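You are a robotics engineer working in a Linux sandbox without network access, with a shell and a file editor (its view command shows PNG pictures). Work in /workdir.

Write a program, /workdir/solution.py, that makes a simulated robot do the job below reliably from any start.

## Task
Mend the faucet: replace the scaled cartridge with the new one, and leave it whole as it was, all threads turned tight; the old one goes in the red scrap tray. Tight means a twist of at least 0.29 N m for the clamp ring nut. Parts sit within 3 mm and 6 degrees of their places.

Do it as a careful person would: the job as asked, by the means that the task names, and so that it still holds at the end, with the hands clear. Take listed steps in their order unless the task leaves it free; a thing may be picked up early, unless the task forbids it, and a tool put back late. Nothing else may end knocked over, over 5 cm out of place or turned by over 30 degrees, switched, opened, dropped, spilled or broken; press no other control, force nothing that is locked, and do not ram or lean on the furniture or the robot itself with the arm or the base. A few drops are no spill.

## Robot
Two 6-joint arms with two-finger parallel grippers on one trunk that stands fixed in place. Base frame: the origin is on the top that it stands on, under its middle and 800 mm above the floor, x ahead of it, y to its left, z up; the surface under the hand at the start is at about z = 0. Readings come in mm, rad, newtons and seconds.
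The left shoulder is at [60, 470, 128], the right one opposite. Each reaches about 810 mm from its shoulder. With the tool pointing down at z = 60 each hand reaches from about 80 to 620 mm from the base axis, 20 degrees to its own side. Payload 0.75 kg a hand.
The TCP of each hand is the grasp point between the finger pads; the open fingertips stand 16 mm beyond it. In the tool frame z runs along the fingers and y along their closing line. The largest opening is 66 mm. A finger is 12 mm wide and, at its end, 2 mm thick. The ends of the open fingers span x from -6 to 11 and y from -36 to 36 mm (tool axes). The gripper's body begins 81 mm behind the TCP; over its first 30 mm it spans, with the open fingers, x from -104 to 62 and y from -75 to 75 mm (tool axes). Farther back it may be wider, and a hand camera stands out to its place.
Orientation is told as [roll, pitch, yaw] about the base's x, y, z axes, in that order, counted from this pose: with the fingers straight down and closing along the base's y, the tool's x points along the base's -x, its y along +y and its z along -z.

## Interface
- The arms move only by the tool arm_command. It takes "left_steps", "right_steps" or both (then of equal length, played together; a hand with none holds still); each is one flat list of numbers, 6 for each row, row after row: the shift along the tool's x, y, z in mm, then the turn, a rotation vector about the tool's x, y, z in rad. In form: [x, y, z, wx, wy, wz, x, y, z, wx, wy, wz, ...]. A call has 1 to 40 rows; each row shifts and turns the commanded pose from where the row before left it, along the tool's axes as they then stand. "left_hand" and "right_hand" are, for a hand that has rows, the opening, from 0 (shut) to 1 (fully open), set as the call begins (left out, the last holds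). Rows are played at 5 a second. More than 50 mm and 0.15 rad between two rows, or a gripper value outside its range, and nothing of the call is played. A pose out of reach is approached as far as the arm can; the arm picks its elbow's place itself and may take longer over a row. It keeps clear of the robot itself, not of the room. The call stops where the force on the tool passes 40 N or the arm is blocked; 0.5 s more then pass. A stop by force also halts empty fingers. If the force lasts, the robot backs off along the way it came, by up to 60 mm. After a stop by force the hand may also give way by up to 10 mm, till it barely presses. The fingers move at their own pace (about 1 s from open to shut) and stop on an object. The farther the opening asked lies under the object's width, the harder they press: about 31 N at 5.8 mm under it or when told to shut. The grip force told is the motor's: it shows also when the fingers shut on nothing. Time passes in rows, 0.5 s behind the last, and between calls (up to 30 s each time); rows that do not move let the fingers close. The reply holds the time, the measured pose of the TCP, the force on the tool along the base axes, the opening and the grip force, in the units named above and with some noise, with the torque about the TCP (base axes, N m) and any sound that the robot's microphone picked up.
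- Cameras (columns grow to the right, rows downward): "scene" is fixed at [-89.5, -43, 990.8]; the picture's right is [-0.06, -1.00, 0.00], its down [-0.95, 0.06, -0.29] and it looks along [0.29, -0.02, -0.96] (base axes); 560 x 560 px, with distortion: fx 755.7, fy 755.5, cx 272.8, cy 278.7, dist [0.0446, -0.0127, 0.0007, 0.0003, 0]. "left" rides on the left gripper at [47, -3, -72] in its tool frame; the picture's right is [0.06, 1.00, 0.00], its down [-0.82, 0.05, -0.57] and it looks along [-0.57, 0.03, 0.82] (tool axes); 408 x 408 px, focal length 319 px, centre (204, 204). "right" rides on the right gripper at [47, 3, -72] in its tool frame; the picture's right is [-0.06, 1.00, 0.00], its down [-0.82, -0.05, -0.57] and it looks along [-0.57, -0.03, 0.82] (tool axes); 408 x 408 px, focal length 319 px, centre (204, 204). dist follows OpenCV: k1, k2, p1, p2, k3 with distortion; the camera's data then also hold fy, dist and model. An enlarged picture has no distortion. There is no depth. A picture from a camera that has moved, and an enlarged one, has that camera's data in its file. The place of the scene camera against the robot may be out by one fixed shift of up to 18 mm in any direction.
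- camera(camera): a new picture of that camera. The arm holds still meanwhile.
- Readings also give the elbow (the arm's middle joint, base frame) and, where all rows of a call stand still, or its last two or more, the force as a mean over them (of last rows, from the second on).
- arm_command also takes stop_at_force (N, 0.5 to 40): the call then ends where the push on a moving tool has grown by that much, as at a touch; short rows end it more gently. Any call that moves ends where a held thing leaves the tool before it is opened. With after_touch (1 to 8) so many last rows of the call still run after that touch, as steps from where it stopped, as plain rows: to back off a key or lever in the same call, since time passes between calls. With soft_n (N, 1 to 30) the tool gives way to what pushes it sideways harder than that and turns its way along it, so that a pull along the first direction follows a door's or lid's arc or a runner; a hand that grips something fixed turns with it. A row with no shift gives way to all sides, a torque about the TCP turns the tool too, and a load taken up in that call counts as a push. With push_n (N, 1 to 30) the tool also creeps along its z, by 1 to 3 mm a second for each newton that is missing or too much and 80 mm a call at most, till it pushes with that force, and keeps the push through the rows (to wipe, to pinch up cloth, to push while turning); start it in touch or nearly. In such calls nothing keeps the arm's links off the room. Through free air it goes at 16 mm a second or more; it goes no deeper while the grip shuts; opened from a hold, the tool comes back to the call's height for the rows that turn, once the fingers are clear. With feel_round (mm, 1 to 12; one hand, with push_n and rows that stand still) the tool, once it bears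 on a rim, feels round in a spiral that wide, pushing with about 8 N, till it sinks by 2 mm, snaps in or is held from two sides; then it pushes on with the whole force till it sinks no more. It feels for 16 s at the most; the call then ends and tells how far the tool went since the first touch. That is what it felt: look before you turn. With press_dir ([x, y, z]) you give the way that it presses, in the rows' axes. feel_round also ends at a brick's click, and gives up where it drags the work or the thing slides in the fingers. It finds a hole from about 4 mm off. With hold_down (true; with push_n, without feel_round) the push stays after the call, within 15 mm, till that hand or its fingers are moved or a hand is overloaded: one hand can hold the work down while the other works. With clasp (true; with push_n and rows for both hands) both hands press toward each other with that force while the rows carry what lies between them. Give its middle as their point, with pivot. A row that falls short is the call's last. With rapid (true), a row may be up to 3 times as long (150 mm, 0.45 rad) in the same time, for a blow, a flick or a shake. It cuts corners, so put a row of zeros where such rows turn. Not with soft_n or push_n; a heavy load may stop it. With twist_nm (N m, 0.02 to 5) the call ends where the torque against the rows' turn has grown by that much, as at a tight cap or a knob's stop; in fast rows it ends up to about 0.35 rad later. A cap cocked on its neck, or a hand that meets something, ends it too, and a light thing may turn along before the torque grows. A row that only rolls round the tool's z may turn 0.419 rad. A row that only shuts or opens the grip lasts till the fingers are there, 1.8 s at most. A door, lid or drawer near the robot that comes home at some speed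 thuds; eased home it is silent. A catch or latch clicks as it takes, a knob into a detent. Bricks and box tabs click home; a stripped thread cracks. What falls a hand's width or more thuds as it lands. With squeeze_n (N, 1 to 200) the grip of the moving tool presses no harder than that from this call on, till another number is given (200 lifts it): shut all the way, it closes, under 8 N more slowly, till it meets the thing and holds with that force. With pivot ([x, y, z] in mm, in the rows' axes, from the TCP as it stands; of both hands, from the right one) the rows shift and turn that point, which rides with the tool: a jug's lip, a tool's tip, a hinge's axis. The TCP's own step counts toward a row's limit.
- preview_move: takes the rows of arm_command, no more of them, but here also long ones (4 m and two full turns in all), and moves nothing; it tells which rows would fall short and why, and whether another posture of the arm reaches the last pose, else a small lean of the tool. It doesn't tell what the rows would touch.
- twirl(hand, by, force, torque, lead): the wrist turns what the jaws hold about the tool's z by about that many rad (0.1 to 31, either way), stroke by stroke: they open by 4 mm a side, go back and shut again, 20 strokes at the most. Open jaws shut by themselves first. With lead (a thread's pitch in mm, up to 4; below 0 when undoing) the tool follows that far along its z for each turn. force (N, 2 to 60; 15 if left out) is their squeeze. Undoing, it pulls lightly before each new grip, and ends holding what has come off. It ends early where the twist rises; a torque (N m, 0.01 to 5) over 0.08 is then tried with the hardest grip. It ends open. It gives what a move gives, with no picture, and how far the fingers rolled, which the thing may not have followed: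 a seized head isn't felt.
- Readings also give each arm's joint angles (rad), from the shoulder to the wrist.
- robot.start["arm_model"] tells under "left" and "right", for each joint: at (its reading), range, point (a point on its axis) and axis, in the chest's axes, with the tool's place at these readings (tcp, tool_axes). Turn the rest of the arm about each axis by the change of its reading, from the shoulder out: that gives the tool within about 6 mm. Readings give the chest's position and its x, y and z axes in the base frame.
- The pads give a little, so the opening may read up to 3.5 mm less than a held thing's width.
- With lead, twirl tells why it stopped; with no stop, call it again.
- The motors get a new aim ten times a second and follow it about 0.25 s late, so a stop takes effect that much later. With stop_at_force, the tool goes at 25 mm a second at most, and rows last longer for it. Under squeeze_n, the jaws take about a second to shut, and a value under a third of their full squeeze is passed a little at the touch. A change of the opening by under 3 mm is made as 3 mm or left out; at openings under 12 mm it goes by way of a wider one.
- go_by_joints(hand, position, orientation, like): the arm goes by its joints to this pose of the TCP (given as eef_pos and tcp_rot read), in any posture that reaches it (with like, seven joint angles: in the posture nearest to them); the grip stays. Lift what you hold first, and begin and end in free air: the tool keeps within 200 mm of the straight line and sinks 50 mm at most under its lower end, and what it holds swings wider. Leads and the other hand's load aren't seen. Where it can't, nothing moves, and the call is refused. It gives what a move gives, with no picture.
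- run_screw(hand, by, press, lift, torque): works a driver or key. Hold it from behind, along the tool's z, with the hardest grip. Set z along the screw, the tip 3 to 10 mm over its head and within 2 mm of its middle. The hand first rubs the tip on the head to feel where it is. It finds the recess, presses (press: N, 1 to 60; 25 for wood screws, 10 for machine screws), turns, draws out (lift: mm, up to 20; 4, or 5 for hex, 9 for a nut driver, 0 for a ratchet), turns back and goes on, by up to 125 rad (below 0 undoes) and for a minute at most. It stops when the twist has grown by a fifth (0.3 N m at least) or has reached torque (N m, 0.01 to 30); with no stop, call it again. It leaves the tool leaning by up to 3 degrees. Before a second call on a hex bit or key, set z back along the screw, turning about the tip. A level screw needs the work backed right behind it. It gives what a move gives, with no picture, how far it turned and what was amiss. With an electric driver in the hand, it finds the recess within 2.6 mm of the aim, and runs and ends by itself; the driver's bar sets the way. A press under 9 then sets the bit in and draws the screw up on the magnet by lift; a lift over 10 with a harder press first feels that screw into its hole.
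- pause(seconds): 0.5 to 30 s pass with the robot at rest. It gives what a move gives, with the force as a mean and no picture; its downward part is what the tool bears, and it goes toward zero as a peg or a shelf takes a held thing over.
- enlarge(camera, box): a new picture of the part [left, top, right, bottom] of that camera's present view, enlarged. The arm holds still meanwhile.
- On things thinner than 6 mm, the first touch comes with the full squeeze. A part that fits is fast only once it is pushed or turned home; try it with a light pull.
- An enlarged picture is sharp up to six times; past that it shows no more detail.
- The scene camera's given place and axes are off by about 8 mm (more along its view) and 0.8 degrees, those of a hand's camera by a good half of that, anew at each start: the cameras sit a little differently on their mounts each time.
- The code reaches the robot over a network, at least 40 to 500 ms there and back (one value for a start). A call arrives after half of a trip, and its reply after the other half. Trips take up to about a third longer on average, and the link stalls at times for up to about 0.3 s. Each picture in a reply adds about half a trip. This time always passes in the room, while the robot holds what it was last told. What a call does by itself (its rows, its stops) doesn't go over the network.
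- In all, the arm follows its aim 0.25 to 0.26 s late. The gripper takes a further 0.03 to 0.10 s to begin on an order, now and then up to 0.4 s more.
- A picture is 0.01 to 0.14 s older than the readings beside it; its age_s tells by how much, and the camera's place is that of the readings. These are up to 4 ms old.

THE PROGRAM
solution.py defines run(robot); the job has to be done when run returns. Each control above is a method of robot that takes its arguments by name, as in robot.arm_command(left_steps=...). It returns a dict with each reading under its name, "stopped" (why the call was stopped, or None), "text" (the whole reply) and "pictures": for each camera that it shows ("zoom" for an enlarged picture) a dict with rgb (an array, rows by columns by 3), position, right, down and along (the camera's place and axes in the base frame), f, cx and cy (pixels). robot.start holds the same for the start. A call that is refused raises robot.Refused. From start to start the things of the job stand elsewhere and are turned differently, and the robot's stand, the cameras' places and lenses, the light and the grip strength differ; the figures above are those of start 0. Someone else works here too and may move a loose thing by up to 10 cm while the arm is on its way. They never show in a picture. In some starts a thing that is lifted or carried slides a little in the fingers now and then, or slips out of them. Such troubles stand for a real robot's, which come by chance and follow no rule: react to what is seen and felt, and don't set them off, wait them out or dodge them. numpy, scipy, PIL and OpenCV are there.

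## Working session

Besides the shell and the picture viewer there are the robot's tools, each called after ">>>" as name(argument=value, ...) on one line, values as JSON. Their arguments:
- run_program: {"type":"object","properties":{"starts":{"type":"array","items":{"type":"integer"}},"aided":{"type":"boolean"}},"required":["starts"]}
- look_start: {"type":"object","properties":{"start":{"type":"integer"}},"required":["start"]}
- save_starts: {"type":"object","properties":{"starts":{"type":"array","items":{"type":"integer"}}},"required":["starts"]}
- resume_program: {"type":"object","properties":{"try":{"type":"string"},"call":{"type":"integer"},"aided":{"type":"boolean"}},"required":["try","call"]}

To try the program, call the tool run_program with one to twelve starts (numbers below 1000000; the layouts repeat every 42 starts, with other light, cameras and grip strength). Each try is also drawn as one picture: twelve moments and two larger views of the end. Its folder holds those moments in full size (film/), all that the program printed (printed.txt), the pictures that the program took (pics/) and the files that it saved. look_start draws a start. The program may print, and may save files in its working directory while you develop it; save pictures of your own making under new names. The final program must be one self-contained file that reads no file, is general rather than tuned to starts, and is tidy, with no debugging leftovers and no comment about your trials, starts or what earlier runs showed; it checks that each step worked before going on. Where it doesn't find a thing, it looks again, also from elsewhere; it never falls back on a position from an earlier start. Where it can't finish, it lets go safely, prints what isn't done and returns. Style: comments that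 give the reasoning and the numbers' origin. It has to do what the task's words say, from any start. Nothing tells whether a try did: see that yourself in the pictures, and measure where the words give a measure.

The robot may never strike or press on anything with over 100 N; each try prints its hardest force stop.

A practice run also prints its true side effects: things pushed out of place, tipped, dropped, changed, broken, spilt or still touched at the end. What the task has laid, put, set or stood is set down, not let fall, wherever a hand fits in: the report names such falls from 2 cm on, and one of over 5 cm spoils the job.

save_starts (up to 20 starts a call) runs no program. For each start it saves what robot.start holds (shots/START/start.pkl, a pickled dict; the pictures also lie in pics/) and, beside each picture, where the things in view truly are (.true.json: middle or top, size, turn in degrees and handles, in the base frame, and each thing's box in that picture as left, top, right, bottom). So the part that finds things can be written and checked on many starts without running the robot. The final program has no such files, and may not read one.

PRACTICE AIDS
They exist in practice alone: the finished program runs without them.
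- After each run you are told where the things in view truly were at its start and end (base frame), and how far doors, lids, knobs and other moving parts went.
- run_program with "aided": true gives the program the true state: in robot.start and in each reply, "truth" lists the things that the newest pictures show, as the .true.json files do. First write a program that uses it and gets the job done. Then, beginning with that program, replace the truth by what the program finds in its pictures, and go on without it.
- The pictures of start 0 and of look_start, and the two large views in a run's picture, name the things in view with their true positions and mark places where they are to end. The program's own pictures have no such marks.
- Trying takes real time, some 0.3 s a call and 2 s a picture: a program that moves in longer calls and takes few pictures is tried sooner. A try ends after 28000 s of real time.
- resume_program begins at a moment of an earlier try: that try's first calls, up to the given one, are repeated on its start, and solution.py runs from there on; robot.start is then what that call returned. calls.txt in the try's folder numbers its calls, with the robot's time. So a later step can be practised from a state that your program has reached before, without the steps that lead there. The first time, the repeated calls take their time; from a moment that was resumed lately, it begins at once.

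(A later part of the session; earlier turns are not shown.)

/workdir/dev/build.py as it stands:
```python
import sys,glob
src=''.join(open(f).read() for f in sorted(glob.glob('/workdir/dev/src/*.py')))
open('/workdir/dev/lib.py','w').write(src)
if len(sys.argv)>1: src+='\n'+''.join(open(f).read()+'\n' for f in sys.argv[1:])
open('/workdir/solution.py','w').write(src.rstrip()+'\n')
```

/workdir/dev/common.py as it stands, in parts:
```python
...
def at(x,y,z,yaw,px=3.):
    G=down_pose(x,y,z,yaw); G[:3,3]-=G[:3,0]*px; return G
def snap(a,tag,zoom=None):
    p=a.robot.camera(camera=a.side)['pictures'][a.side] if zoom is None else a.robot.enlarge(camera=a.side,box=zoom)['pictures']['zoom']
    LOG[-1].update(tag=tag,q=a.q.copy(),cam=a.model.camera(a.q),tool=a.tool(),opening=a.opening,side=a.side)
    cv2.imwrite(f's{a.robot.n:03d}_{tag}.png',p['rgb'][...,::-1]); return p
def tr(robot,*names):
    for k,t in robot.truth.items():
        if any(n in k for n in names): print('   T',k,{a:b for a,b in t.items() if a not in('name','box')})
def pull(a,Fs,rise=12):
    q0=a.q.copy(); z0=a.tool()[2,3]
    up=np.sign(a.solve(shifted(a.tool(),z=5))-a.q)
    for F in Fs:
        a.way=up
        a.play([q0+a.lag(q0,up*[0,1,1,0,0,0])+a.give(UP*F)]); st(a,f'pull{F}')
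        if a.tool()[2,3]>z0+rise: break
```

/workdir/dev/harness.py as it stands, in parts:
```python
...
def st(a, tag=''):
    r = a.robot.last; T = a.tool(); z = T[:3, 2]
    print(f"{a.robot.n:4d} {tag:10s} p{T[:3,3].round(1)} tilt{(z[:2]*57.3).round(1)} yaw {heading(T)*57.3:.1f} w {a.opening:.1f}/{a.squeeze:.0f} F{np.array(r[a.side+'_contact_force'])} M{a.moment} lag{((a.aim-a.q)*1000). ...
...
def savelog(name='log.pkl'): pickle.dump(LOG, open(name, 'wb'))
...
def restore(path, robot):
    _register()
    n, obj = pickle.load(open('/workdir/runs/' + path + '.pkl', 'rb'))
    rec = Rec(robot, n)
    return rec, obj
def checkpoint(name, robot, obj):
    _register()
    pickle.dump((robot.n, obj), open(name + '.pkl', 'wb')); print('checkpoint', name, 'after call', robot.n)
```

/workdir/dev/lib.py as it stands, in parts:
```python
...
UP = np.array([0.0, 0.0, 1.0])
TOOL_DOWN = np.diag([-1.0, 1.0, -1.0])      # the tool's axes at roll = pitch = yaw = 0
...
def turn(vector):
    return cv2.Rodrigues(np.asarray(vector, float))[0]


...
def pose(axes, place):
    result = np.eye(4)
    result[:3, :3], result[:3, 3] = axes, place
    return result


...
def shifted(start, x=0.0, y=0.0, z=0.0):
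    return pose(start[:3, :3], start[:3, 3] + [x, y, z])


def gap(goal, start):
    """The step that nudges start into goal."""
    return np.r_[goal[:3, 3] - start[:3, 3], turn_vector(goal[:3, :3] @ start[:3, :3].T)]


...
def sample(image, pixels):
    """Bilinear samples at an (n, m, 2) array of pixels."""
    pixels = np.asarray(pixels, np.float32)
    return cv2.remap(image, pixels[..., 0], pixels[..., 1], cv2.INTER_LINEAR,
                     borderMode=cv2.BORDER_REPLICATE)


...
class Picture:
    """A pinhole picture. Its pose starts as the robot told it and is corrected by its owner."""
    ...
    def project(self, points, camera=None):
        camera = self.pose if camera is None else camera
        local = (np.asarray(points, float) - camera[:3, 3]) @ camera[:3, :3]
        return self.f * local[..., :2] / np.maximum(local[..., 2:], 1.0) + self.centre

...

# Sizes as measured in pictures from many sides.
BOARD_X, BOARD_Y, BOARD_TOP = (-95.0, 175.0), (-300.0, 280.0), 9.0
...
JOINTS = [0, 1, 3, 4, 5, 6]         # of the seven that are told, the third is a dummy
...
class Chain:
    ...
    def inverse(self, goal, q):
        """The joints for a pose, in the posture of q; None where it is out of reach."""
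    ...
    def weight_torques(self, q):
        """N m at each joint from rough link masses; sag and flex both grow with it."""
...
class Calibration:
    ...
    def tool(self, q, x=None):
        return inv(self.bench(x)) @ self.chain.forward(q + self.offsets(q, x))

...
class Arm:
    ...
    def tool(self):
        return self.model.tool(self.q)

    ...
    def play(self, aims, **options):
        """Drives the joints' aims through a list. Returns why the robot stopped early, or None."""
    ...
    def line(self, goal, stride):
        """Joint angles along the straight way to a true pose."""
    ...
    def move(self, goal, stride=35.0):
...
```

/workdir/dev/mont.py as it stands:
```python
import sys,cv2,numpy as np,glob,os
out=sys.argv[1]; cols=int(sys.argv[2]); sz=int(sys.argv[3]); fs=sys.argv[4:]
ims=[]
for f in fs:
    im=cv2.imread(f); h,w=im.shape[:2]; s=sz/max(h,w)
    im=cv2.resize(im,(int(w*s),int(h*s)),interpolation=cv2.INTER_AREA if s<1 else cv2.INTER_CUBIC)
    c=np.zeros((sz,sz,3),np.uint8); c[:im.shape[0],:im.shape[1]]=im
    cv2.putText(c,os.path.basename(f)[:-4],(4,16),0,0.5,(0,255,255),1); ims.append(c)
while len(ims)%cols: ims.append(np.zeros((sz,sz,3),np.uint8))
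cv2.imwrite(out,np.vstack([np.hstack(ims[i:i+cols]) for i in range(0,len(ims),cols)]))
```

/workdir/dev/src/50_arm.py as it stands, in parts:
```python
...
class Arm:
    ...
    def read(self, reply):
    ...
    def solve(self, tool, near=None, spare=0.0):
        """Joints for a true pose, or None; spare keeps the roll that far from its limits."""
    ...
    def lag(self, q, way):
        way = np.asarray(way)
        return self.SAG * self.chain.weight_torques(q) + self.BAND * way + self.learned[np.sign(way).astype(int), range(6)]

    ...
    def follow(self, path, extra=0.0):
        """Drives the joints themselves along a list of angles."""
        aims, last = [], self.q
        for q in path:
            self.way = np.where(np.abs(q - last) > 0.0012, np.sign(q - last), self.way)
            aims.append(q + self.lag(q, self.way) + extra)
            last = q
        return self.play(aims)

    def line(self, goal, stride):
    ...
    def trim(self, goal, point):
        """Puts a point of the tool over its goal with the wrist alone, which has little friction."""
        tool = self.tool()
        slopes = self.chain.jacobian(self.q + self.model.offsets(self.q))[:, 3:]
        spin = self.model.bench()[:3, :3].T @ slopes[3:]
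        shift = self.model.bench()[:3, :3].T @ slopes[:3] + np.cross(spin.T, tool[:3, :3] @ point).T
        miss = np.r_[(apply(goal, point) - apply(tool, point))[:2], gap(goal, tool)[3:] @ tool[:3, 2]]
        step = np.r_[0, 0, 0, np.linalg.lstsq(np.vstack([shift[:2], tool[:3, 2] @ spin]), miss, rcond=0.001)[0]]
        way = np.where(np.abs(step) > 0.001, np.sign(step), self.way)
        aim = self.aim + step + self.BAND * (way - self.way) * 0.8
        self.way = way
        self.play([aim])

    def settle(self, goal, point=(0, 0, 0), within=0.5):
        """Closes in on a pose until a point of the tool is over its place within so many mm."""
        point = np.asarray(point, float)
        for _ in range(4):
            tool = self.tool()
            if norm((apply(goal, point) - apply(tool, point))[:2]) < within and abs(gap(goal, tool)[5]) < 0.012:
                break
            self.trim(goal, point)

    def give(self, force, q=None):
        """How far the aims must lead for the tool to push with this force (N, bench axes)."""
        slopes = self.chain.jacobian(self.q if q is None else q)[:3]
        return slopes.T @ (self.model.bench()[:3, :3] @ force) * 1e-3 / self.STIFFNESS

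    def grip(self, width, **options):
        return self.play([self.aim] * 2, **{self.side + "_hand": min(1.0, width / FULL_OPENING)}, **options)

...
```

```bash
cd /workdir; head -9 runs/010_start2/printed.txt; python3 dev/mont.py dev/m0.png 3 500 runs/010_start2/s0*.png
```

```text
x [  1.82  11.48  -8.99 -62.22 -17.55   8.87] [-4.1   5.16  0.92] [211.91  53.14  -1.45] 0.03783783783783784 [0.17 0.31 0.13 0.   0.   0.  ] [301, 172, 185, 134, 125, 185, 240]
checkpoint c0 after call 17
  18 move       p[  1.   -1.8 166. ] tilt[-0.1  0.1] yaw -90.0 w 66.0/0 F[-2.4  8.5 -2.6] M[ 0.12 -0.05 -0.12] lag[  7  -4 -18   1  -6  11]  
  22 settle     p[ -0.9  -2.4 166.5] tilt[-0.5  0.5] yaw -90.2 w 66.0/0 F[ 2.  -2.3  1.4] M[-0.08 -0.11 -0.16] lag[  4 -10  -8   6   0  -2]  
  23 move       p[  0.4  -2.4 141.3] tilt[-0.  0.] yaw -89.6 w 66.0/0 F[ 1.3 -1.   2.6] M[ 0.09  0.08 -0.1 ] lag[ 5 -3 -2 -2 -6  2]  
  27 settle     p[ -0.8  -2.  138. ] tilt[-0.2  0.2] yaw -90.2 w 66.0/0 F[-1.   4.4  1.1] M[ 0.1  -0.08  0.09] lag[ 4 -6 -9  1 -5 -8]  
  29 grip       p[ -0.3  -2.  138. ] tilt[-0.1  0.2] yaw -90.2 w 34.8/33 F[-1.3  5.7 -1.2] M[-0.1   0.06  0.04] lag[ 5 -6 -9  2 -5 -8]  
checkpoint c1 after call 30
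  31 pull0      p[ -0.3  -2.  138. ] tilt[-0.1  0.4] yaw -90.2 w 34.8/33 F[ 1.7 -2.6 -4.8] M[0.04 0.   0.04] lag[  0 -25 -17   1  -2  -1]  
```

View /workdir/dev/m0.png

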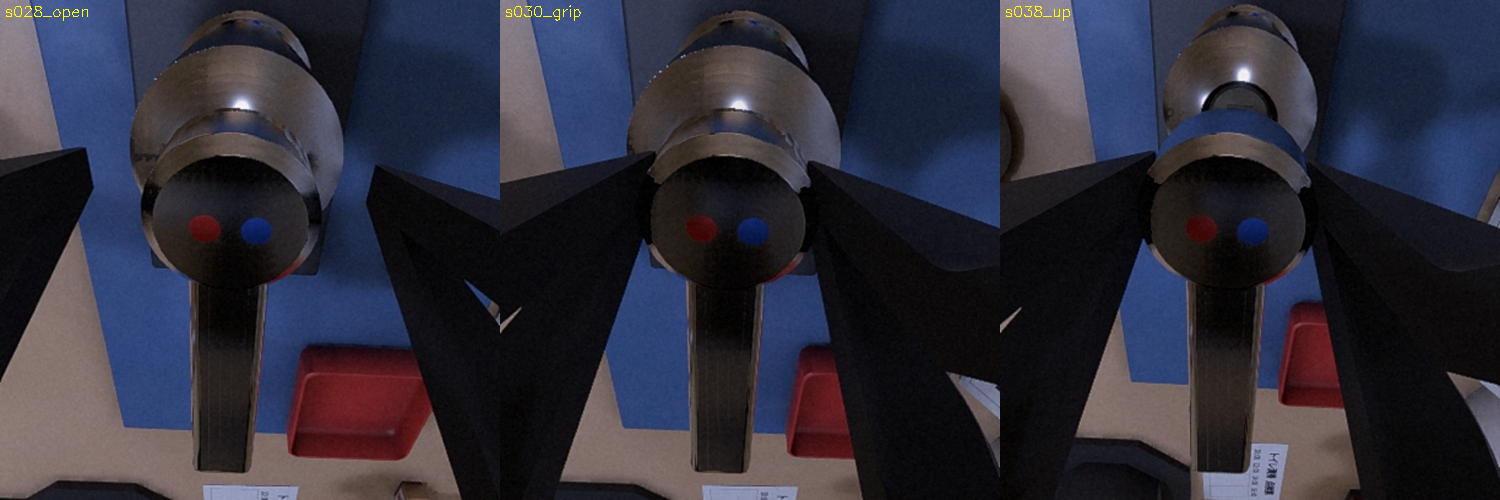

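```bash
cd /workdir; cat > dev/lg.py <<'EOF'
import sys,pickle; sys.path.insert(0,'/workdir/dev')
from lib import *
np.set_printoptions(precision=2,suppress=True,linewidth=200)
def load(run,name='log'): return pickle.load(open(f'/workdir/runs/{run}/{name}.pkl','rb'))
def rot(o): return Rotation.from_euler('xyz',o).as_matrix()@TOOL_DOWN
def track(L,a):
    ch=a.chain; s=a.side; T=None; q=None; out=[]
    for l in L:
        r=l['r']; k=l['args']
        if l['name']=='go_by_joints' and k['hand']==s: T=pose(rot(k['orientation']),k['position'])
        elif l['name']=='arm_command' and s+'_steps' in k and T is not None:
            for row in np.reshape(k[s+'_steps'],(-1,6)): T=T@pose(turn(row[3:]),row[:3])
        else: continue
        j=np.array(r[s+'_joint angles'])[JOINTS]; q=ch.inverse(pose(rot(r[s+'_tcp_rot']),r[s+'_eef_pos']),j)
        out.append(dict(n=l['n'],q=q,j=j,aim=ch.inverse(T,q),F=np.array(r[s+'_contact_force']),M=np.array(r[s+'_moment']),t=r['clock'],r=r))
    return out
if __name__=='__main__':
    L=load('010_start2'); a=load('010_start2','c0')[1][0]['left']
    O=track(L,a)
    for p,o in zip(O,O[1:]):
        i=lambda v:(v*1000).round().astype(int)
        print(o['n'],o['t'],'daim',i(o['aim']-p['aim']),'dq',i(o['q']-p['q']),'dj',i(o['j']-p['j']),'lag',i(o['aim']-o['q']),o['F'],a.chain.weight_torques(o['q'])[1:3])
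EOF
python3 dev/lg.py
```

```text
4 7.2 daim [ 546  434 -183    0 -273 -427] dq [ 532  420 -156    4 -277 -427] dj [ 534  419 -156    2 -276 -426] lag [  6  -2 -25  -3   3  -8] [-2.8  7.  -3.5] [5.48 3.9 ]
6 9.9 daim [ 76  77 -72  63   3 982] dq [ 80  82 -82  57   9 974] dj [ 79  82 -82  57  11 972] lag [  2  -7 -15   4  -3   0] [-1.8  7.1 -3.3] [5.96 3.89]
8 14.0 daim [ -112    62   -91    -1    33 -1914] dq [ -104    57   -82    -1    27 -1905] dj [ -103    57   -83     0    28 -1904] lag [ -6  -1 -24   3   3  -9] [-4.4  8.6 -3.3] [6.25 3.84]
10 20.6 daim [  77   78  -80    3    0 3180] dq [  65   80  -83    9    1 3163] dj [  64   79  -81    9   -4 3163] lag [  6  -4 -21  -2   2   8] [-1.7  7.3 -2. ] [6.66 3.79]
12 29.1 daim [    1     3    -2    -1     1 -4412] dq [    3     6   -10    -7     6 -4391] dj [    4     8   -12    -7     9 -4392] lag [  4  -7 -13   4  -3 -14] [ 0.9  0.7 -0.2] [6.65 3.74]
14 34.2 daim [-294 -291  539    0 -249 2229] dq [-286 -283  532    4 -250 2206] dj [-286 -284  532    4 -252 2206] lag [ -4 -14  -6   0  -1   9] [ 4.7 -6.7  1.4] [5.   3.77]
16 36.0 daim [ 270  198 -371    0  179  -54] dq [ 266  191 -362   -3  176  -30] dj [ 267  190 -363   -4  177  -28] lag [  0  -7 -15   3   2 -15] [-4.   7.6 -3. ] [6.26 3.88]
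18 38.1 daim [ 25 110 -92   0 -23  41] dq [ 18 107 -90   2 -15  15] dj [ 17 107 -89   2 -16  14] lag [  7  -4 -18   1  -6  11] [-2.4  8.5 -2.6] [6.86 3.87]
19 39.0 daim [ 0  0  0  7 -4  0] dq [  0   6 -10   2   0  11] dj [  0   7 -10   3   0   9] lag [  7 -10  -8   5 -10   0] [-2.9  9.5 -2.3] [6.9  3.88]
20 39.8 daim [  0   0   0   4  13 -21] dq [ 0  1 -1  8  3 -8] dj [ 0  0  0  7  4 -7] lag [  7 -11  -7   2   0 -13] [-0.5  0.8  0.7] [6.9  3.88]
21 40.6 daim [ 0  0  0 -7  7 -3] dq [ 1  1 -2 -7  6 -5] dj [ 2  0  0 -7  3 -3] lag [  6 -12  -5   2   1 -12] [ 0.9 -0.7  0.3] [6.9  3.87]
22 41.4 daim [ 0  0  0  5  3 12] dq [ 2 -2  2  0  4  2] dj [2 0 0 0 5 1] lag [  4 -10  -8   6   0  -2] [ 2.  -2.3  1.4] [6.89 3.87]
23 42.3 daim [  1  13  80 -13 -98  13] dq [  0   7  75  -5 -92  10] dj [  0   7  75  -5 -91  11] lag [ 5 -3 -2 -2 -6  2] [ 1.3 -1.   2.6] [6.89 3.83]
24 43.1 daim [  0   0   0   6  -2 -17] dq [ 1  3  1  4 -2 -8] dj [ 0  1  2  4 -1 -9] lag [ 4 -6 -3  0 -7 -7] [-0.8  0.3  0.8] [6.9  3.83]
25 43.9 daim [ 0  0  0 -6 -2 11] dq [ 0 -1  4  0 -8 -1] dj [ 0  0  3  0 -9 -2] lag [ 4 -6 -8 -5  0  6] [ 0.3 -3.5  3.1] [6.9  3.83]
26 44.7 daim [ 0  0  0 -3  5  3] dq [  1   0   1 -10   1  13] dj [ 0  0  2 -7  0 11] lag [ 3 -6 -9  1  4 -4] [ 1.2 -2.9  1.7] [6.89 3.83]
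27 45.5 daim [  0   0   0   8  -5 -18] dq [ -1   0   1   8   4 -13] dj [  0   0   0   7   5 -11] lag [ 4 -6 -9  1 -5 -8] [-1.   4.4  1.1] [6.89 3.82]
29 47.3 daim [0 0 0 0 0 0] dq [-1  0 -1 -1  0  0] dj [ 0  0  0 -4  0  0] lag [ 5 -6 -9  2 -5 -8] [-1.3  5.7 -1.2] [6.89 3.82]
31 48.5 daim [ -5 -17 -10  -2   5   8] dq [ 0  1 -2 -1  2  1] dj [0 0 0 0 0 0] lag [  0 -25 -17   1  -2  -1] [ 1.7 -2.6 -4.8] [6.9  3.82]
32 49.3 daim [ 0 -7 -6  2  0  0] dq [ 0 -3 -3 -1  2  0] dj [ 0 -1 -4  0  4  0] lag [  0 -28 -19   4  -4  -1] [-0.8  1.8 -3.7] [6.89 3.83]
33 50.1 daim [ 0 -7 -6  2  0  0] dq [ 0 -2 -2  0  3  2] dj [ 0 -2 -3  0  1  4] lag [  0 -33 -23   6  -7  -3] [ 0.8 -0.4 -6.3] [6.88 3.84]
34 51.0 daim [ 0 -7 -6  2  0  0] dq [ 0 -8  0  0  0  1] dj [ 0 -9  0  2  2  0] lag [  0 -32 -29   8  -7  -4] [-0.1  2.4 -6.4] [6.85 3.85]
35 51.8 daim [ 0 -7 -6  2  0  0] dq [-3  0 -7  4  7 -1] dj [-2  0 -5  3  5  0] lag [  3 -39 -28   6 -14  -3] [ 0.8  2.4 -7. ] [6.86 3.85]
36 52.6 daim [  0 -10  -9   5   0   0] dq [  1 -22 -15   6 -14   1] dj [ -2 -21 -18   7 -12   0] lag [  2 -27 -21   4   0  -4] [ 1.1 -0.2 -4.3] [6.79 3.91]
37 53.7 daim [  5  37 -97 -17 145  12] dq [  2  12 -96 -11 145  13] dj [  4  11 -94 -12 145  14] lag [  4  -2 -23  -2   0  -5] [-3.3 10.1 -4.9] [6.84 3.89]
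```

```bash
cd /workdir; cat > dev/e2.py <<'EOF'
def run(robot):
    robot,(arms,bench)=restore('010_start2/c0',robot)
    for x in arms.values(): x.robot=robot
    a=arms['left']; nat=-math.pi/2
    i=lambda v:(v*1000).round().astype(int)
    try:
        for G in [at(0,0,175,nat),at(0,0,215,nat),at(0,0,190,nat),at(0,60,190,nat),at(0,0,190,nat),at(60,0,190,nat),at(0,0,190,nat)]:
            a.move(G); q0=a.q; print('move',gap(G,a.tool())[:3],'lag',i(a.aim-a.q),a.way)
            for k in (1,1,1,5,15):
                a.play([a.aim]*k); print('   ',robot.last['clock'],i(a.q-q0),gap(G,a.tool())[:3],robot.last['left_contact_force'])
            for j in (3,4):
              a.play([a.aim+np.eye(6)[j]*0.008]*3); print('  w',robot.last['clock'],i(a.q-q0),gap(G,a.tool())[:3],robot.last['left_contact_force'])
    finally: savelog()
EOF
python3 dev/build.py dev/harness.py dev/common.py dev/e2.py; python3 -c "import solution"
```

```text
(no output)
```

>>> resume_program(try="010_start2", call=17)

```text
start 2: the program ran to its end; ended at 114 s after 56 calls; force stops 0; side effects: none; picture: runs/011_start2/film.png
truly, at the start (base frame, mm): new cartridge middle [238.0, 282.0, 46.0], turned 109.0 degrees; dome cover middle [200.0, 50.0, 102.0], turned -90.0 degrees; faucet handle middle [200.0, 16.0, 136.0], turned -90.0 degrees; scrap top [300.0, -180.0, 13.0], turned -90.0 degrees; faucet body middle [200.0, 22.0, 52.0], turned -90.0 degrees; red scrap tray middle [300.0, -180.0, 23.0], turned -90.0 degrees; blue work board middle [240.0, 40.0, 13.0], turned -90.0 degrees; faucet leaflet middle [483.0, 40.0, 133.0], turned -90.0 degrees; measuring jug middle [470.0, 370.0, 73.0], turned 140.0 degrees; glass cleaner spray trigger middle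 [463.0, 515.0, 225.0], turned to -0.0 degrees (shut 0.0, open 20.0); new toilet roll middle [510.0, -270.0, 57.0], turned 0.0 degrees; glass cleaner spray middle [500.0, 515.0, 135.0], turned 0.0 degrees; mug middle [300.0, 570.0, 48.0], turned 0.0 degrees
truly, at the end (base frame, mm): new cartridge middle [238.0, 282.0, 46.0], turned 109.0 degrees; dome cover middle [200.0, 50.0, 102.0], turned -90.0 degrees; faucet handle middle [200.0, 16.0, 136.0], turned -90.0 degrees; scrap top [300.0, -180.0, 13.0], turned -90.0 degrees; faucet body middle [200.0, 22.0, 52.0], turned -90.0 degrees; blue work board middle [240.0, 40.0, 13.0], turned -90.0 degrees; faucet leaflet middle [483.0, 40.0, 133.0], turned -90.0 degrees; red scrap tray middle [300.0, -180.0, 23.0], turned -90.0 degrees; check stamp middle [400.0, -360.0, 35.0], turned -90.0 degrees; cleaning check card middle [230.0, -440.0, 0.0], turned -88.0 degrees; new toilet roll middle [510.0, -270.0, 57.0], turned 0.0 degrees; ink pad middle [414.0, -525.0, 7.0], turned 0.0 degrees; measuring jug middle [470.0, 370.0, 73.0], turned 140.0 degrees
truly, parts that move: glass cleaner spray trigger turns from 0 (shut) to 20 (open) degrees: -0 at the start, -0 to -0 on the way, -0 at the end; bathroom cleaner spray trigger turns from 0 (shut) to 20 (open) degrees: -0 at the start, -0 to -0 on the way, -0 at the end
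 0.02 -1.06  1.09] [4.4, -8.7, 2.2]
    63.2 [ 0 -1  4  0 -3  2] [ 0.12 -1.15  0.99] [4.7, -9.5, 1.5]
    66.8 [ 1 -2  6  0 -3  2] [ 0.52 -1.35  0.79] [3.5, -7.7, 2.1]
  w 68.0 [  1  -4   8   6 -10   1] [ 1.53 -0.35  0.94] [4.1, -10.6, 2.2]
  w 69.2 [ 2 -3  8  7 -5  2] [ 2.53 -0.95  1.18] [3.7, -10.0, 1.4]
move [ 0.71 -0.66 -0.69] lag [ -5 -20  -3  -4  -8 -12] [-1. -1.  1. -1. -1. -1.]
    71.2 [ 0 -1  3  0 -1  0] [ 0.81 -1.16 -0.29] [2.0, -8.2, 1.8]
    72.1 [ 0 -1  2  0  0  0] [ 0.91 -1.06 -0.39] [1.9, -8.9, 2.3]
    72.9 [ 0 -1  2  0  0  0] [ 0.91 -1.16 -0.39] [2.6, -8.3, 2.4]
    74.5 [ 0 -2  3  0 -1  0] [ 0.91 -1.36 -0.39] [1.9, -7.8, 2.5]
    78.1 [-1 -3  5  0 -1 -1] [ 0.6  -1.88 -0.29] [1.8, -6.7, 0.7]
  w 79.3 [-1 -3  6  0 -2 -1] [ 0.6  -1.88 -0.29] [3.8, -7.6, 2.1]
  w 80.5 [-1 -5  8  0 -2 -1] [ 0.79 -2.58 -0.3 ] [3.5, -9.0, 2.5]
move [-0.19 -1.27  0.01] lag [  5  -3 -21  -2  -2   2] [ 1.  1. -1. -1.  1.  1.]
    82.7 [ 1 -1  0 -3 -2  3] [-0.59 -1.15 -0.34] [-2.5, 10.7, -3.4]
    83.5 [ 1  0 -1 -3 -1  3] [-0.58 -0.95 -0.44] [-2.5, 8.5, -3.0]
    84.3 [ 1  0 -1 -3 -1  3] [-0.48 -0.85 -0.44] [-2.3, 8.4, -2.4]
    85.9 [ 1  0 -1 -3 -2  3] [-0.48 -0.65 -0.44] [-1.9, 7.5, -2.3]
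    89.5 [ 2  2 -4 -3 -1  4] [-0.37 -0.14 -0.63] [-1.3, 6.1, -2.0]
  w 90.7 [ 2  1 -4  0 -2  4] [ 0.33  0.16 -0.71] [-1.1, 5.6, -1.8]
  w 91.9 [ 2  2 -5  8  1  4] [ 1.84  0.33 -0.59] [0.1, 1.3, 0.7]
move [-1.22 -1.94  0.4 ] lag [ -3   1 -31   2   7 -14] [-1.  1. -1. -1.  1. -1.]
    93.8 [ 0  2 -3  0  2  0] [-1.42 -1.54  0.2 ] [-5.2, 9.3, -4.4]
    94.6 [ 0  1 -2  1  0  0] [-1.42 -1.45  0.1 ] [-5.8, 9.0, -2.7]
    95.4 [ 0  1 -4  1  0  0] [-1.41 -1.24  0.  ] [-4.6, 7.5, -4.2]
    97.0 [ 0  2 -5  1  1 -2] [-1.51 -1.14 -0.09] [-4.8, 8.6, -2.7]
    100.6 [ 0  3 -7  1  2 -2] [-1.71 -0.94 -0.29] [-3.4, 6.1, -2.2]
  w 101.8 [ 0  5 -9  6  5 -7] [-0.8  -0.45 -0.22] [-5.9, 9.7, -3.5]
  w 103.1 [  0   6 -11   7  18  -7] [ 0.39 -2.27 -0.26] [-5.2, 10.7, -3.8]
move [0.15 1.03 3.44] lag [  3 -32  -1  -1  -4   5] [ 1. -1.  1. -1. -1.  1.]
    104.9 [ 0 -1  2  0 -1  0] [0.25 0.73 3.44] [4.5, -10.8, 2.9]
    105.7 [ 0 -1  1  0  0  0] [0.25 0.73 3.34] [3.9, -10.1, 2.2]
    106.5 [ 0 -2  2  0  0  0] [0.25 0.63 3.24] [3.8, -10.1, 1.8]
    108.2 [ 0 -2  2  0  0  0] [0.14 0.53 3.14] [3.5, -9.6, 2.2]
    111.8 [ 0 -3  3  0  0  0] [0.34 0.23 2.94] [3.1, -9.1, 1.2]
  w 113.0 [ 1 -5  5  5 -2  3] [1.65 0.63 2.59] [4.8, -11.1, 2.3]
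  w 114.2 [  0 -11  11   5  -3   3] [ 2.03 -0.76  2.08] [4.5, -11.8, 2.5]
```

```bash
cd /workdir; head -27 runs/011_start2/printed.txt
```

```text
move [-0.85 -0.94 -0.28] lag [  6  -4 -21   1   2   8] [ 1.  1. -1.  1.  1.  1.]
    37.9 [ 0  2 -3  1  0  0] [-1.14 -0.14 -0.47] [-1.9, 8.8, -3.4]
    38.7 [ 0  2 -4  1  0  0] [-1.14 -0.04 -0.57] [-2.3, 7.9, -4.0]
    39.5 [ 0  2 -4  1  0  0] [-1.14  0.06 -0.57] [-2.3, 8.9, -3.0]
    41.1 [ 0  3 -6  1  1  0] [-1.13  0.26 -0.67] [-2.4, 8.1, -2.0]
    44.8 [ 1  3 -6  0  0  1] [-0.93  0.68 -0.78] [-1.4, 7.1, -2.5]
  w 46.0 [ 1  3 -6  8  3  7] [ 0.67  0.55 -0.57] [-3.5, 8.8, -3.2]
  w 47.2 [ 3  4 -8  8  5 11] [ 1.38  0.76 -0.67] [1.1, 1.0, -0.3]
move [ 0.04 -0.17  0.74] lag [  4 -26 -17  -3  -2 -10] [ 1. -1. -1. -1.  1. -1.]
    49.1 [ 0  0 -5  0  4  0] [-0.06 -0.06 -0.76] [-0.6, 2.3, -5.1]
    49.9 [ 0  0 -6  0  5  0] [-0.06 -0.06 -0.96] [0.2, 1.5, -4.1]
    50.7 [ 0  1 -8  0  6 -2] [-0.06  0.04 -1.26] [-0.6, 1.2, -3.3]
    52.3 [ 0  0 -7  1  5 -2] [ 0.04  0.14 -1.66] [-0.4, 0.9, -4.4]
    56.0 [ 0 -3 -7 -1  4 -2] [-0.17  0.06 -2.5 ] [0.3, -1.5, -2.7]
  w 57.2 [ 1 -2 -9 -1 -2 -2] [-0.46  1.67 -2.72] [3.0, -9.0, 1.1]
  w 58.4 [  1  -2 -10   2   7  -1] [ 0.54  0.26 -2.96] [2.2, -5.2, -0.7]
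move [ 0.02 -0.85  0.19] lag [  3 -24  -3   1  -6  -2] [ 1. -1.  1. -1. -1.  1.]
    60.0 [-1  0  3  0 -3  1] [-0.18 -0.96  1.09] [4.5, -10.3, 3.0]
    60.8 [ 0 -1  4  0 -3  1] [-0.08 -1.06  1.09] [4.3, -10.0, 3.0]
    61.6 [ 0 -1  4  0 -3  2] [ 0.02 -1.06  1.09] [4.4, -8.7, 2.2]
    63.2 [ 0 -1  4  0 -3  2] [ 0.12 -1.15  0.99] [4.7, -9.5, 1.5]
    66.8 [ 1 -2  6  0 -3  2] [ 0.52 -1.35  0.79] [3.5, -7.7, 2.1]
  w 68.0 [  1  -4   8   6 -10   1] [ 1.53 -0.35  0.94] [4.1, -10.6, 2.2]
  w 69.2 [ 2 -3  8  7 -5  2] [ 2.53 -0.95  1.18] [3.7, -10.0, 1.4]
move [ 0.71 -0.66 -0.69] lag [ -5 -20  -3  -4  -8 -12] [-1. -1.  1. -1. -1. -1.]
    71.2 [ 0 -1  3  0 -1  0] [ 0.81 -1.16 -0.29] [2.0, -8.2, 1.8]
    72.1 [ 0 -1  2  0  0  0] [ 0.91 -1.06 -0.39] [1.9, -8.9, 2.3]
```

```bash
cd /workdir; cat >> dev/lg.py <<'EOF'
def ortho(pic,z,x0,x1,y0,y1,s=4):
    """top view: rows = -x (x up), cols = -y (y left)"""
    xs=np.arange(x1,x0,-1/s); ys=np.arange(y1,y0,-1/s)
    g=np.stack(np.meshgrid(xs,ys,[z],indexing='ij'),-1)[:,:,0]
    im=sample(pic.rgb,pic.project(g)); im=np.clip(im*1.6,0,255).astype(np.uint8)[...,::-1].copy()
    step=10 if x1-x0<150 else 50
    for x in range(int(np.ceil(x0/step))*step,int(x1)+1,step):
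        r=int((x1-x)*s); cv2.line(im,(0,r),(6,r),(0,255,255)); cv2.putText(im,str(x),(8,r+4),0,0.35,(0,255,255))
    for y in range(int(np.ceil(y0/step))*step,int(y1)+1,step):
        c=int((y1-y)*s); cv2.line(im,(c,0),(c,6),(0,255,255)); cv2.putText(im,str(y),(c-12,18),0,0.35,(0,255,255))
    return im
def grid(ims,cols,out='/workdir/dev/a.png'):
    ims=list(ims); h=max(i.shape[0] for i in ims); w=max(i.shape[1] for i in ims)
    ims=[cv2.copyMakeBorder(i,0,h-i.shape[0],0,w-i.shape[1],cv2.BORDER_CONSTANT) for i in ims]
    while len(ims)%cols: ims.append(np.zeros_like(ims[0]))
    cv2.imwrite(out,np.vstack([np.hstack(ims[i:i+cols]) for i in range(0,len(ims),cols)]))
def snaps(run,tag=''):
    out=[]
    for l in load(run):
        if 'tag' in l and l['tag'].startswith(tag):
            p=Picture(list(l['r']['pictures'].values())[0]); p.pose=l['cam']; p.l=l; out.append(p)
    return out
def overlay(pic,lines,scale=2,crop=None,gain=1.5):
    im=cv2.resize(np.clip(pic.rgb*gain,0,255).astype(np.uint8)[...,::-1],None,fx=scale,fy=scale,interpolation=cv2.INTER_CUBIC)
    for L in lines:
        for p in (pic.project(L)+0.5)*scale-0.5:
            if abs(p).max()<9000: cv2.circle(im,tuple(np.rint(p*8).astype(int)),6,(0,255,0),-1,cv2.LINE_AA,3)
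    if crop is not None:
        c=(pic.project(crop[0])*scale).astype(int); h=crop[1]
        im=cv2.copyMakeBorder(im,h,h,h,h,cv2.BORDER_CONSTANT); c=np.clip(c,0,im.shape[0]-2*h); im=im[c[1]:c[1]+2*h,c[0]:c[0]+2*h]
    return im
EOF
cat > dev/x.py <<'EOF'
from lg import *
a=load('010_start2','c0')[1][0]['left']
grid([ortho(v.picture,26,70,130,-130,-70,6) for v in a.model.views],4)
EOF
cd dev; python3 x.py
```

```text
(no output)
```

View /workdir/dev/a.png

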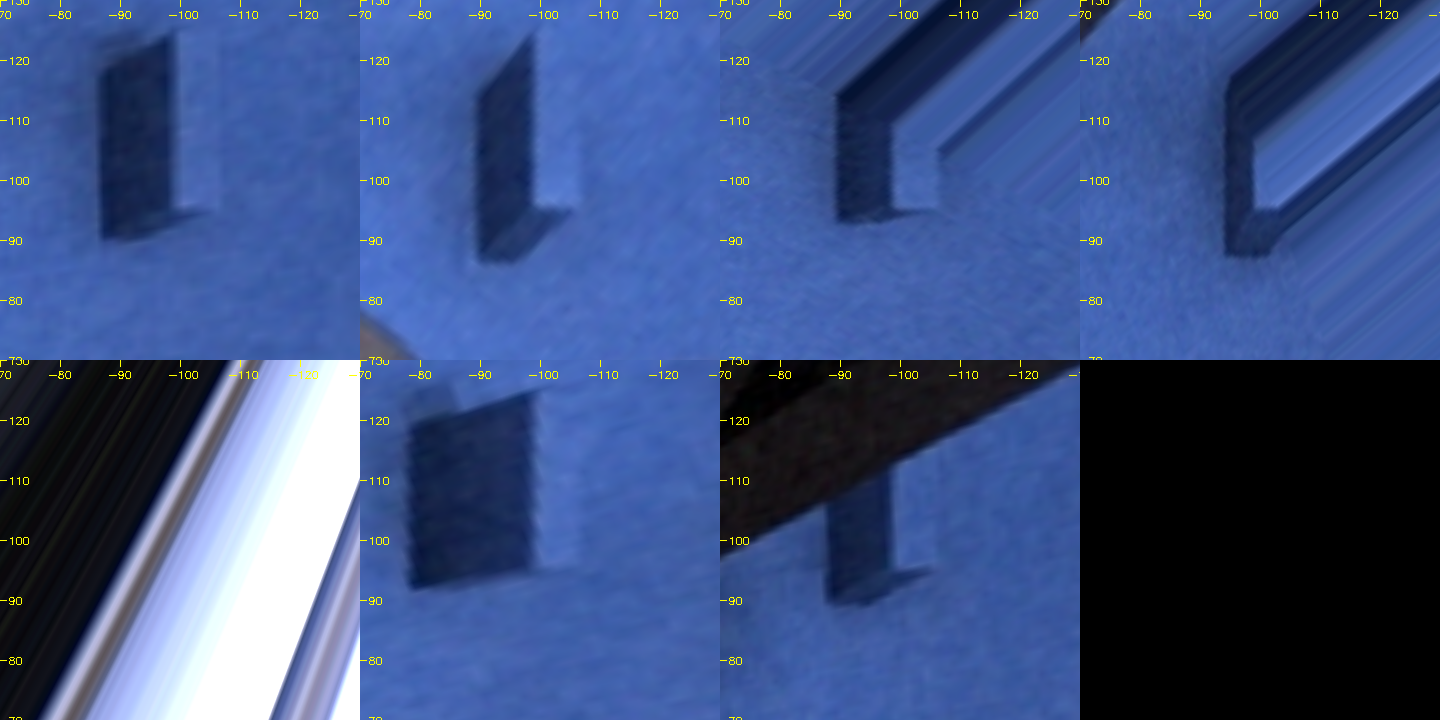

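```bash
cd /workdir; python3 - <<'EOF'
p='dev/src/50_arm.py'; s=open(p).read()
s=s.replace("""            last = q
        return self.play(aims)
""","""            last = q
        return self.play(aims + aims[-1:] * 2)
""")
s=s.replace("""        self.way = way
        self.play([aim])

    def settle""","""        self.way = way
        self.play([aim] * 2)

    def settle""")
s=s.replace("""        point = np.asarray(point, float)
        for _ in range(4):""","""        point = np.asarray(point, float)
        q = self.solve(goal)
        self.way[:3] = 0
        self.play([np.r_[(q + self.lag(q, self.way))[:3], self.aim[3:]]] * 2)
        for _ in range(4):""")
open(p,'w').write(s)
EOF
cat >> dev/common.py <<'EOF'
def press(a,Fs,sink=12,tag='push'):
    q0=a.q.copy(); z0=a.tool()[2,3]
    dn=np.sign(a.solve(shifted(a.tool(),z=-5))-a.q)
    for F in Fs:
        a.way=dn*[0,1,1,0,0,0]
        a.play([q0+a.lag(q0,a.way)+a.give(-UP*F)]*2); st(a,f'{tag}{F}')
        if a.tool()[2,3]<z0-sink: break
def relax(a):
    a.way=np.zeros(6); a.play([a.q+a.lag(a.q,a.way)]*2)
def go(a,G,tag='go',settle=True):
    a.move(G)
    if settle: st(a,'  mv'); a.settle(G)
    st(a,tag)
def start_from(path,robot):
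    robot,(arms,bench)=restore(path,robot)
    for x in arms.values(): x.robot=robot
    return robot,arms,bench
EOF
cat > dev/e2.py <<'EOF'
def run(robot):
    robot,arms,bench=start_from('010_start2/c2',robot)
    a=arms['left']; nat=-math.pi/2
    try:
        go(a,at(110,-30,185,nat),settle=False)
        go(a,at(110,-30,40,nat))
        a.move(at(110,-30,25,nat)); st(a,'down'); press(a,(2,4)); relax(a); st(a,'relax'); snap(a,'placed'); tr(robot,'handle')
        a.grip(66); st(a,'open'); go(a,at(110,-30,75,nat),settle=False); snap(a,'above'); tr(robot,'handle')
        go(a,at(110,-30,180,nat),settle=False)
        for x,y,z,yaw in [(0,20,165,nat),(0,0,160,0),(0,0,160,-nat)]:
            go(a,at(x,y,z,yaw),settle=False); snap(a,'dome')
        go(a,at(0,0,160,nat)); go(a,at(0,0,130,nat)); go(a,at(0,0,106,nat)); snap(a,'open')
        checkpoint('c3',robot,(arms,bench))
        a.grip(0); st(a,'grip'); snap(a,'grip')
        pull(a,(0,2,4,6,8),6); snap(a,'pulled'); tr(robot,'handle','dome','cart','nut','body')
        checkpoint('c4',robot,(arms,bench))
    finally: savelog()
EOF
python3 dev/build.py dev/harness.py dev/common.py dev/e2.py; python3 -c "import solution"
```

```text
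(no output)
```

>>> resume_program(try="010_start2", call=38, aided=true)

```text
start 2: the program ran to its end; ended at 113 s after 49 calls; force stops 0; side effects: mt dome is still touched; picture: runs/012_start2/film.png
truly, at the start (base frame, mm): new cartridge middle [238.0, 282.0, 46.0], turned 109.0 degrees; dome cover middle [200.0, 50.0, 102.0], turned -90.0 degrees; faucet handle middle [200.0, 16.0, 136.0], turned -90.0 degrees; scrap top [300.0, -180.0, 13.0], turned -90.0 degrees; faucet body middle [200.0, 22.0, 52.0], turned -90.0 degrees; red scrap tray middle [300.0, -180.0, 23.0], turned -90.0 degrees; blue work board middle [240.0, 40.0, 13.0], turned -90.0 degrees; faucet leaflet middle [483.0, 40.0, 133.0], turned -90.0 degrees; measuring jug middle [470.0, 370.0, 73.0], turned 140.0 degrees; glass cleaner spray trigger middle [463.0, 515.0, 225.0], turned to -0.0 degrees (shut 0.0, open 20.0); new toilet roll middle [510.0, -270.0, 57.0], turned 0.0 degrees; glass cleaner spray middle [500.0, 515.0, 135.0], turned 0.0 degrees; mug middle [300.0, 570.0, 48.0], turned 0.0 degrees
truly, at the end (base frame, mm): new cartridge middle [238.0, 282.0, 46.0], turned 109.0 degrees; clamp ring nut middle [200.0, 50.0, 98.0], turned -90.0 degrees; dome cover middle [200.0, 49.0, 111.0], turned -90.0 degrees; faucet handle middle [310.0, -14.0, 23.0], turned -90.0 degrees; scaled cartridge middle [200.0, 48.0, 98.0], turned -90.0 degrees; scrap top [300.0, -180.0, 13.0], turned -90.0 degrees; faucet body middle [200.0, 21.0, 52.0], turned -90.0 degrees; blue work board middle [240.0, 40.0, 13.0], turned -90.0 degrees; red scrap tray middle [300.0, -180.0, 23.0], turned -90.0 degrees; faucet leaflet middle [483.0, 40.0, 133.0], turned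 -90.0 degrees; check stamp middle [400.0, -360.0, 35.0], turned -90.0 degrees; cleaning check card middle [230.0, -440.0, 0.0], turned -88.0 degrees; new toilet roll middle [510.0, -270.0, 57.0], turned 0.0 degrees; ink pad middle [414.0, -525.0, 7.0], turned 0.0 degrees; measuring jug middle [470.0, 370.0, 73.0], turned 140.0 degrees
truly, parts that move: glass cleaner spray trigger turns from 0 (shut) to 20 (open) degrees: -0 at the start, -0 to -0 on the way, -0 at the end
-89.9 w 65.8/0 F[-1.   5.   0.1] M[0.14 0.05 0.1 ] lag[  5  -7 -17   1  -3 -12]  
  66 go         p[ -0.3  -4.4 161.5] tilt[ 0.2 -0.7] yaw -89.9 w 65.8/0 F[-1.3  2.7  0.4] M[ 0.13 -0.01  0.05] lag[ -2  -9 -14   1  -3 -14]  
  67   mv       p[ -0.6  -3.2 127.1] tilt[-0.2  0.2] yaw -90.1 w 65.8/0 F[-0.4  1.6  2.1] M[-0.1  -0.02  0.06] lag[-5 -5 -8  1  0 -8]  
  72 go         p[ -0.   -2.3 127.6] tilt[0.1 0.3] yaw -89.9 w 65.8/0 F[ 1.4 -3.1 -0.4] M[-0.1   0.    0.01] lag[ -1 -17 -14   3   5 -11]  
  73   mv       p[ -0.3  -3.2 104.8] tilt[0.  0.1] yaw -90.0 w 65.8/0 F[ 0.2 -1.1  3.1] M[0.11 0.02 0.11] lag[ -1  -4  -7   4  -1 -12]  
  78 go         p[  0.6  -4.4 104.8] tilt[ 0.2 -0.4] yaw -89.8 w 65.8/0 F[ 1.8 -5.4  0.1] M[ 0.08  0.14 -0.1 ] lag[  0 -16 -13  -3   3   2]  
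checkpoint c3 after call 79
  80 grip       p[ -0.2  -4.4 104.9] tilt[ 0.3 -0.3] yaw -89.8 w 53.5/33 F[ 1.7 -7.   3.2] M[ 0.19  0.03 -0.12] lag[ -3 -15 -13   0   2  -3]  
  82 pull0      p[ -0.3  -4.7 106.8] tilt[ 0.3 -0.4] yaw -89.8 w 53.5/33 F[-1.3  5.1 -3.8] M[-0.06 -0.08 -0.09] lag[  0 -21 -22  -1  -3   0]  heard: pop
  83 pull2      p[ -0.1  -5.2 108. ] tilt[ 0.3 -0.5] yaw -89.5 w 53.5/33 F[ 0.3 -3.  -3.4] M[ 0.15 -0.02 -0.07] lag[  0 -27 -25   1  -5  -5]  
  84 pull4      p[  0.   -5.2 110. ] tilt[ 0.3 -0.5] yaw -89.6 w 53.5/33 F[-2.5  4.  -7. ] M[-0.09 -0.12  0.01] lag[  1 -33 -25   3 -13  -3]  
  85 pull6      p[ -0.1  -5.3 110.4] tilt[ 0.3 -0.5] yaw -89.6 w 53.5/33 F[-2.3  6.2 -8.7] M[-0.22  0.07  0.04] lag[  0 -39 -30   5 -14  -3]  
  86 pull8      p[ -0.2  -4.8 113.8] tilt[ 0.4 -0.8] yaw -89.6 w 53.5/33 F[-1.5  6.3 -9.2] M[-0.13 -0.01 -0.01] lag[  1 -37 -37   7 -15  -3]  
   T new cartridge {'centre': [238.0, 282.0, 46.0], 'size': [38.0, 35.0, 74.0], 'yaw': 109.0, 'tilt': 0, 'foot_top_z': [9.0, 83.0]}
   T clamp ring nut {'centre': [200.0, 50.0, 98.0], 'size': [49.0, 49.0, 22.0], 'yaw': -90.0, 'tilt': 0, 'foot_top_z': [87.0, 109.0]}
   T dome cover {'centre': [200.0, 49.0, 111.0], 'size': [55.0, 55.0, 36.0], 'yaw': -90.0, 'tilt': 1, 'foot_top_z': [93.0, 130.0]}
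   T faucet handle {'centre': [310.0, -14.0, 23.0], 'size': [103.0, 36.0, 27.0], 'yaw': -90.0, 'tilt': 0, 'foot_top_z': [9.0, 36.0]}
   T scaled cartridge {'centre': [200.0, 48.0, 98.0], 'size': [38.0, 35.0, 74.0], 'yaw': -90.0, 'tilt': 0, 'foot_top_z': [61.0, 135.0]}
   T faucet body {'centre': [200.0, 21.0, 52.0], 'size': [167.0, 100.0, 85.0], 'yaw': -90.0, 'tilt': 0, 'foot_top_z': [9.0, 94.0]}
checkpoint c4 after call 87
```

```bash
cd /workdir; d=$(ls -d runs/* | tail -1); head -22 $d/printed.txt | cut -c1-200; python3 dev/mont.py dev/m0.png 4 450 $d/s[0-9]*.png
```

```text
  39 go         p[110.5 -31.  185.3] tilt[0.2 0.2] yaw -90.2 w 34.8/34 F[-7.9 11.8 -6.2] M[-0.13 -0.01  0.08] lag[ -4  -1 -30   2   4  -6]  
  40   mv       p[111.1 -31.4  39.5] tilt[0.2 0.2] yaw -90.4 w 34.8/32 F[ 1.  -1.5  2.2] M[ 0.13 -0.02 -0.03] lag[-3 -4 -6  3 -3 -2]  
  45 go         p[111.2 -32.2  39.6] tilt[ 0.2 -0.1] yaw -89.8 w 34.8/33 F[ 2.1 -4.6 -1. ] M[-0.09  0.   -0.09] lag[  2 -15 -17   2   5  -1]  
  46 down       p[109.8 -31.   24.7] tilt[-0.1  0.1] yaw -89.9 w 34.8/33 F[1.  0.4 6.1] M[ 0.15 -0.06  0.15] lag[  6   0 -14   1   0  -8]  
  47 push2      p[109.8 -31.   24.7] tilt[ 0. -0.] yaw -90.0 w 34.8/33 F[ 2.8 -7.2 10.9] M[ 0.2  -0.15  0.05] lag[ 0  6 -5 -2  4  0]  
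  48 push4      p[109.8 -30.9  24.7] tilt[ 0.1 -0.2] yaw -90.0 w 34.8/34 F[-1.3  2.4  9.5] M[-0.09 -0.15  0.02] lag[ 0 16 -3 -4  8  0]  
  49 relax      p[109.8 -31.   24.7] tilt[ 0.1 -0.2] yaw -90.0 w 34.8/33 F[ 4.9 -8.7  1.3] M[0.07 0.14 0.03] lag[  0 -18  -9   0   0   0]  
   T faucet handle {'centre': [310.0, -14.0, 23.0], 'size': [103.0, 36.0, 27.0], 'yaw': -90.0, 'tilt': 0, 'foot_top_z': [9.0, 37.0]}
  51 open       p[111.4 -30.4  24.9] tilt[ 0.3 -0.2] yaw -89.9 w 65.8/0 F[ 3.1 -2.4 -1.2] M[-0.05 -0.13 -0.04] lag[  2 -17 -10   4   2  -1]  
  52 go         p[109.6 -30.9  72.1] tilt[-0.2  0.3] yaw -89.8 w 65.8/0 F[ 1.   0.6 -4.5] M[-0.09 -0.09 -0.11] lag[  6 -25 -35   1   8  -2]  
   T faucet handle {'centre': [310.0, -14.0, 23.0], 'size': [103.0, 36.0, 27.0], 'yaw': -90.0, 'tilt': 0, 'foot_top_z': [9.0, 36.0]}
  54 go         p[110.  -31.4 181. ] tilt[ 0.  -0.1] yaw -89.8 w 65.8/0 F[-7.5 12.9 -5.8] M[-0.13  0.01  0.05] lag[  6   5 -37   2   9  -2]  
  55 go         p[  1.1  16.7 166.2] tilt[-0.1 -0.3] yaw -89.8 w 65.8/0 F[ 3.5 -9.3  0. ] M[ 0.01 -0.01 -0.11] lag[  8 -21  -4  -1  -3   8]  
  57 go         p[  3.1  -3.4 160. ] tilt[ 0.  -0.4] yaw 0.3 w 65.8/0 F[-1.8  5.2 -1.6] M[ 0.09  0.07 -0.1 ] lag[  4  -4 -19   0   1   1]  
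  59 go         p[ -1.7   1.3 159.7] tilt[-0.1 -0.1] yaw 90.2 w 65.8/0 F[  4.4 -10.2   0.6] M[ 0.04 -0.04 -0.06] lag[  2 -25  -3   0  -2  -1]  
  61   mv       p[ -1.5  -0.4 164. ] tilt[ 0.  -0.3] yaw -89.9 w 65.8/0 F[-1.   5.   0.1] M[0.14 0.05 0.1 ] lag[  5  -7 -17   1  -3 -12]  
  66 go         p[ -0.3  -4.4 161.5] tilt[ 0.2 -0.7] yaw -89.9 w 65.8/0 F[-1.3  2.7  0.4] M[ 0.13 -0.01  0.05] lag[ -2  -9 -14   1  -3 -14]  
  67   mv       p[ -0.6  -3.2 127.1] tilt[-0.2  0.2] yaw -90.1 w 65.8/0 F[-0.4  1.6  2.1] M[-0.1  -0.02  0.06] lag[-5 -5 -8  1  0 -8]  
  72 go         p[ -0.   -2.3 127.6] tilt[0.1 0.3] yaw -89.9 w 65.8/0 F[ 1.4 -3.1 -0.4] M[-0.1   0.    0.01] lag[ -1 -17 -14   3   5 -11]  
  73   mv       p[ -0.3  -3.2 104.8] tilt[0.  0.1] yaw -90.0 w 65.8/0 F[ 0.2 -1.1  3.1] M[0.11 0.02 0.11] lag[ -1  -4  -7   4  -1 -12]  
  78 go         p[  0.6  -4.4 104.8] tilt[ 0.2 -0.4] yaw -89.8 w 65.8/0 F[ 1.8 -5.4  0.1] M[ 0.08  0.14 -0.1 ] lag[  0 -16 -13  -3   3   2]  
checkpoint c3 after call 79
```

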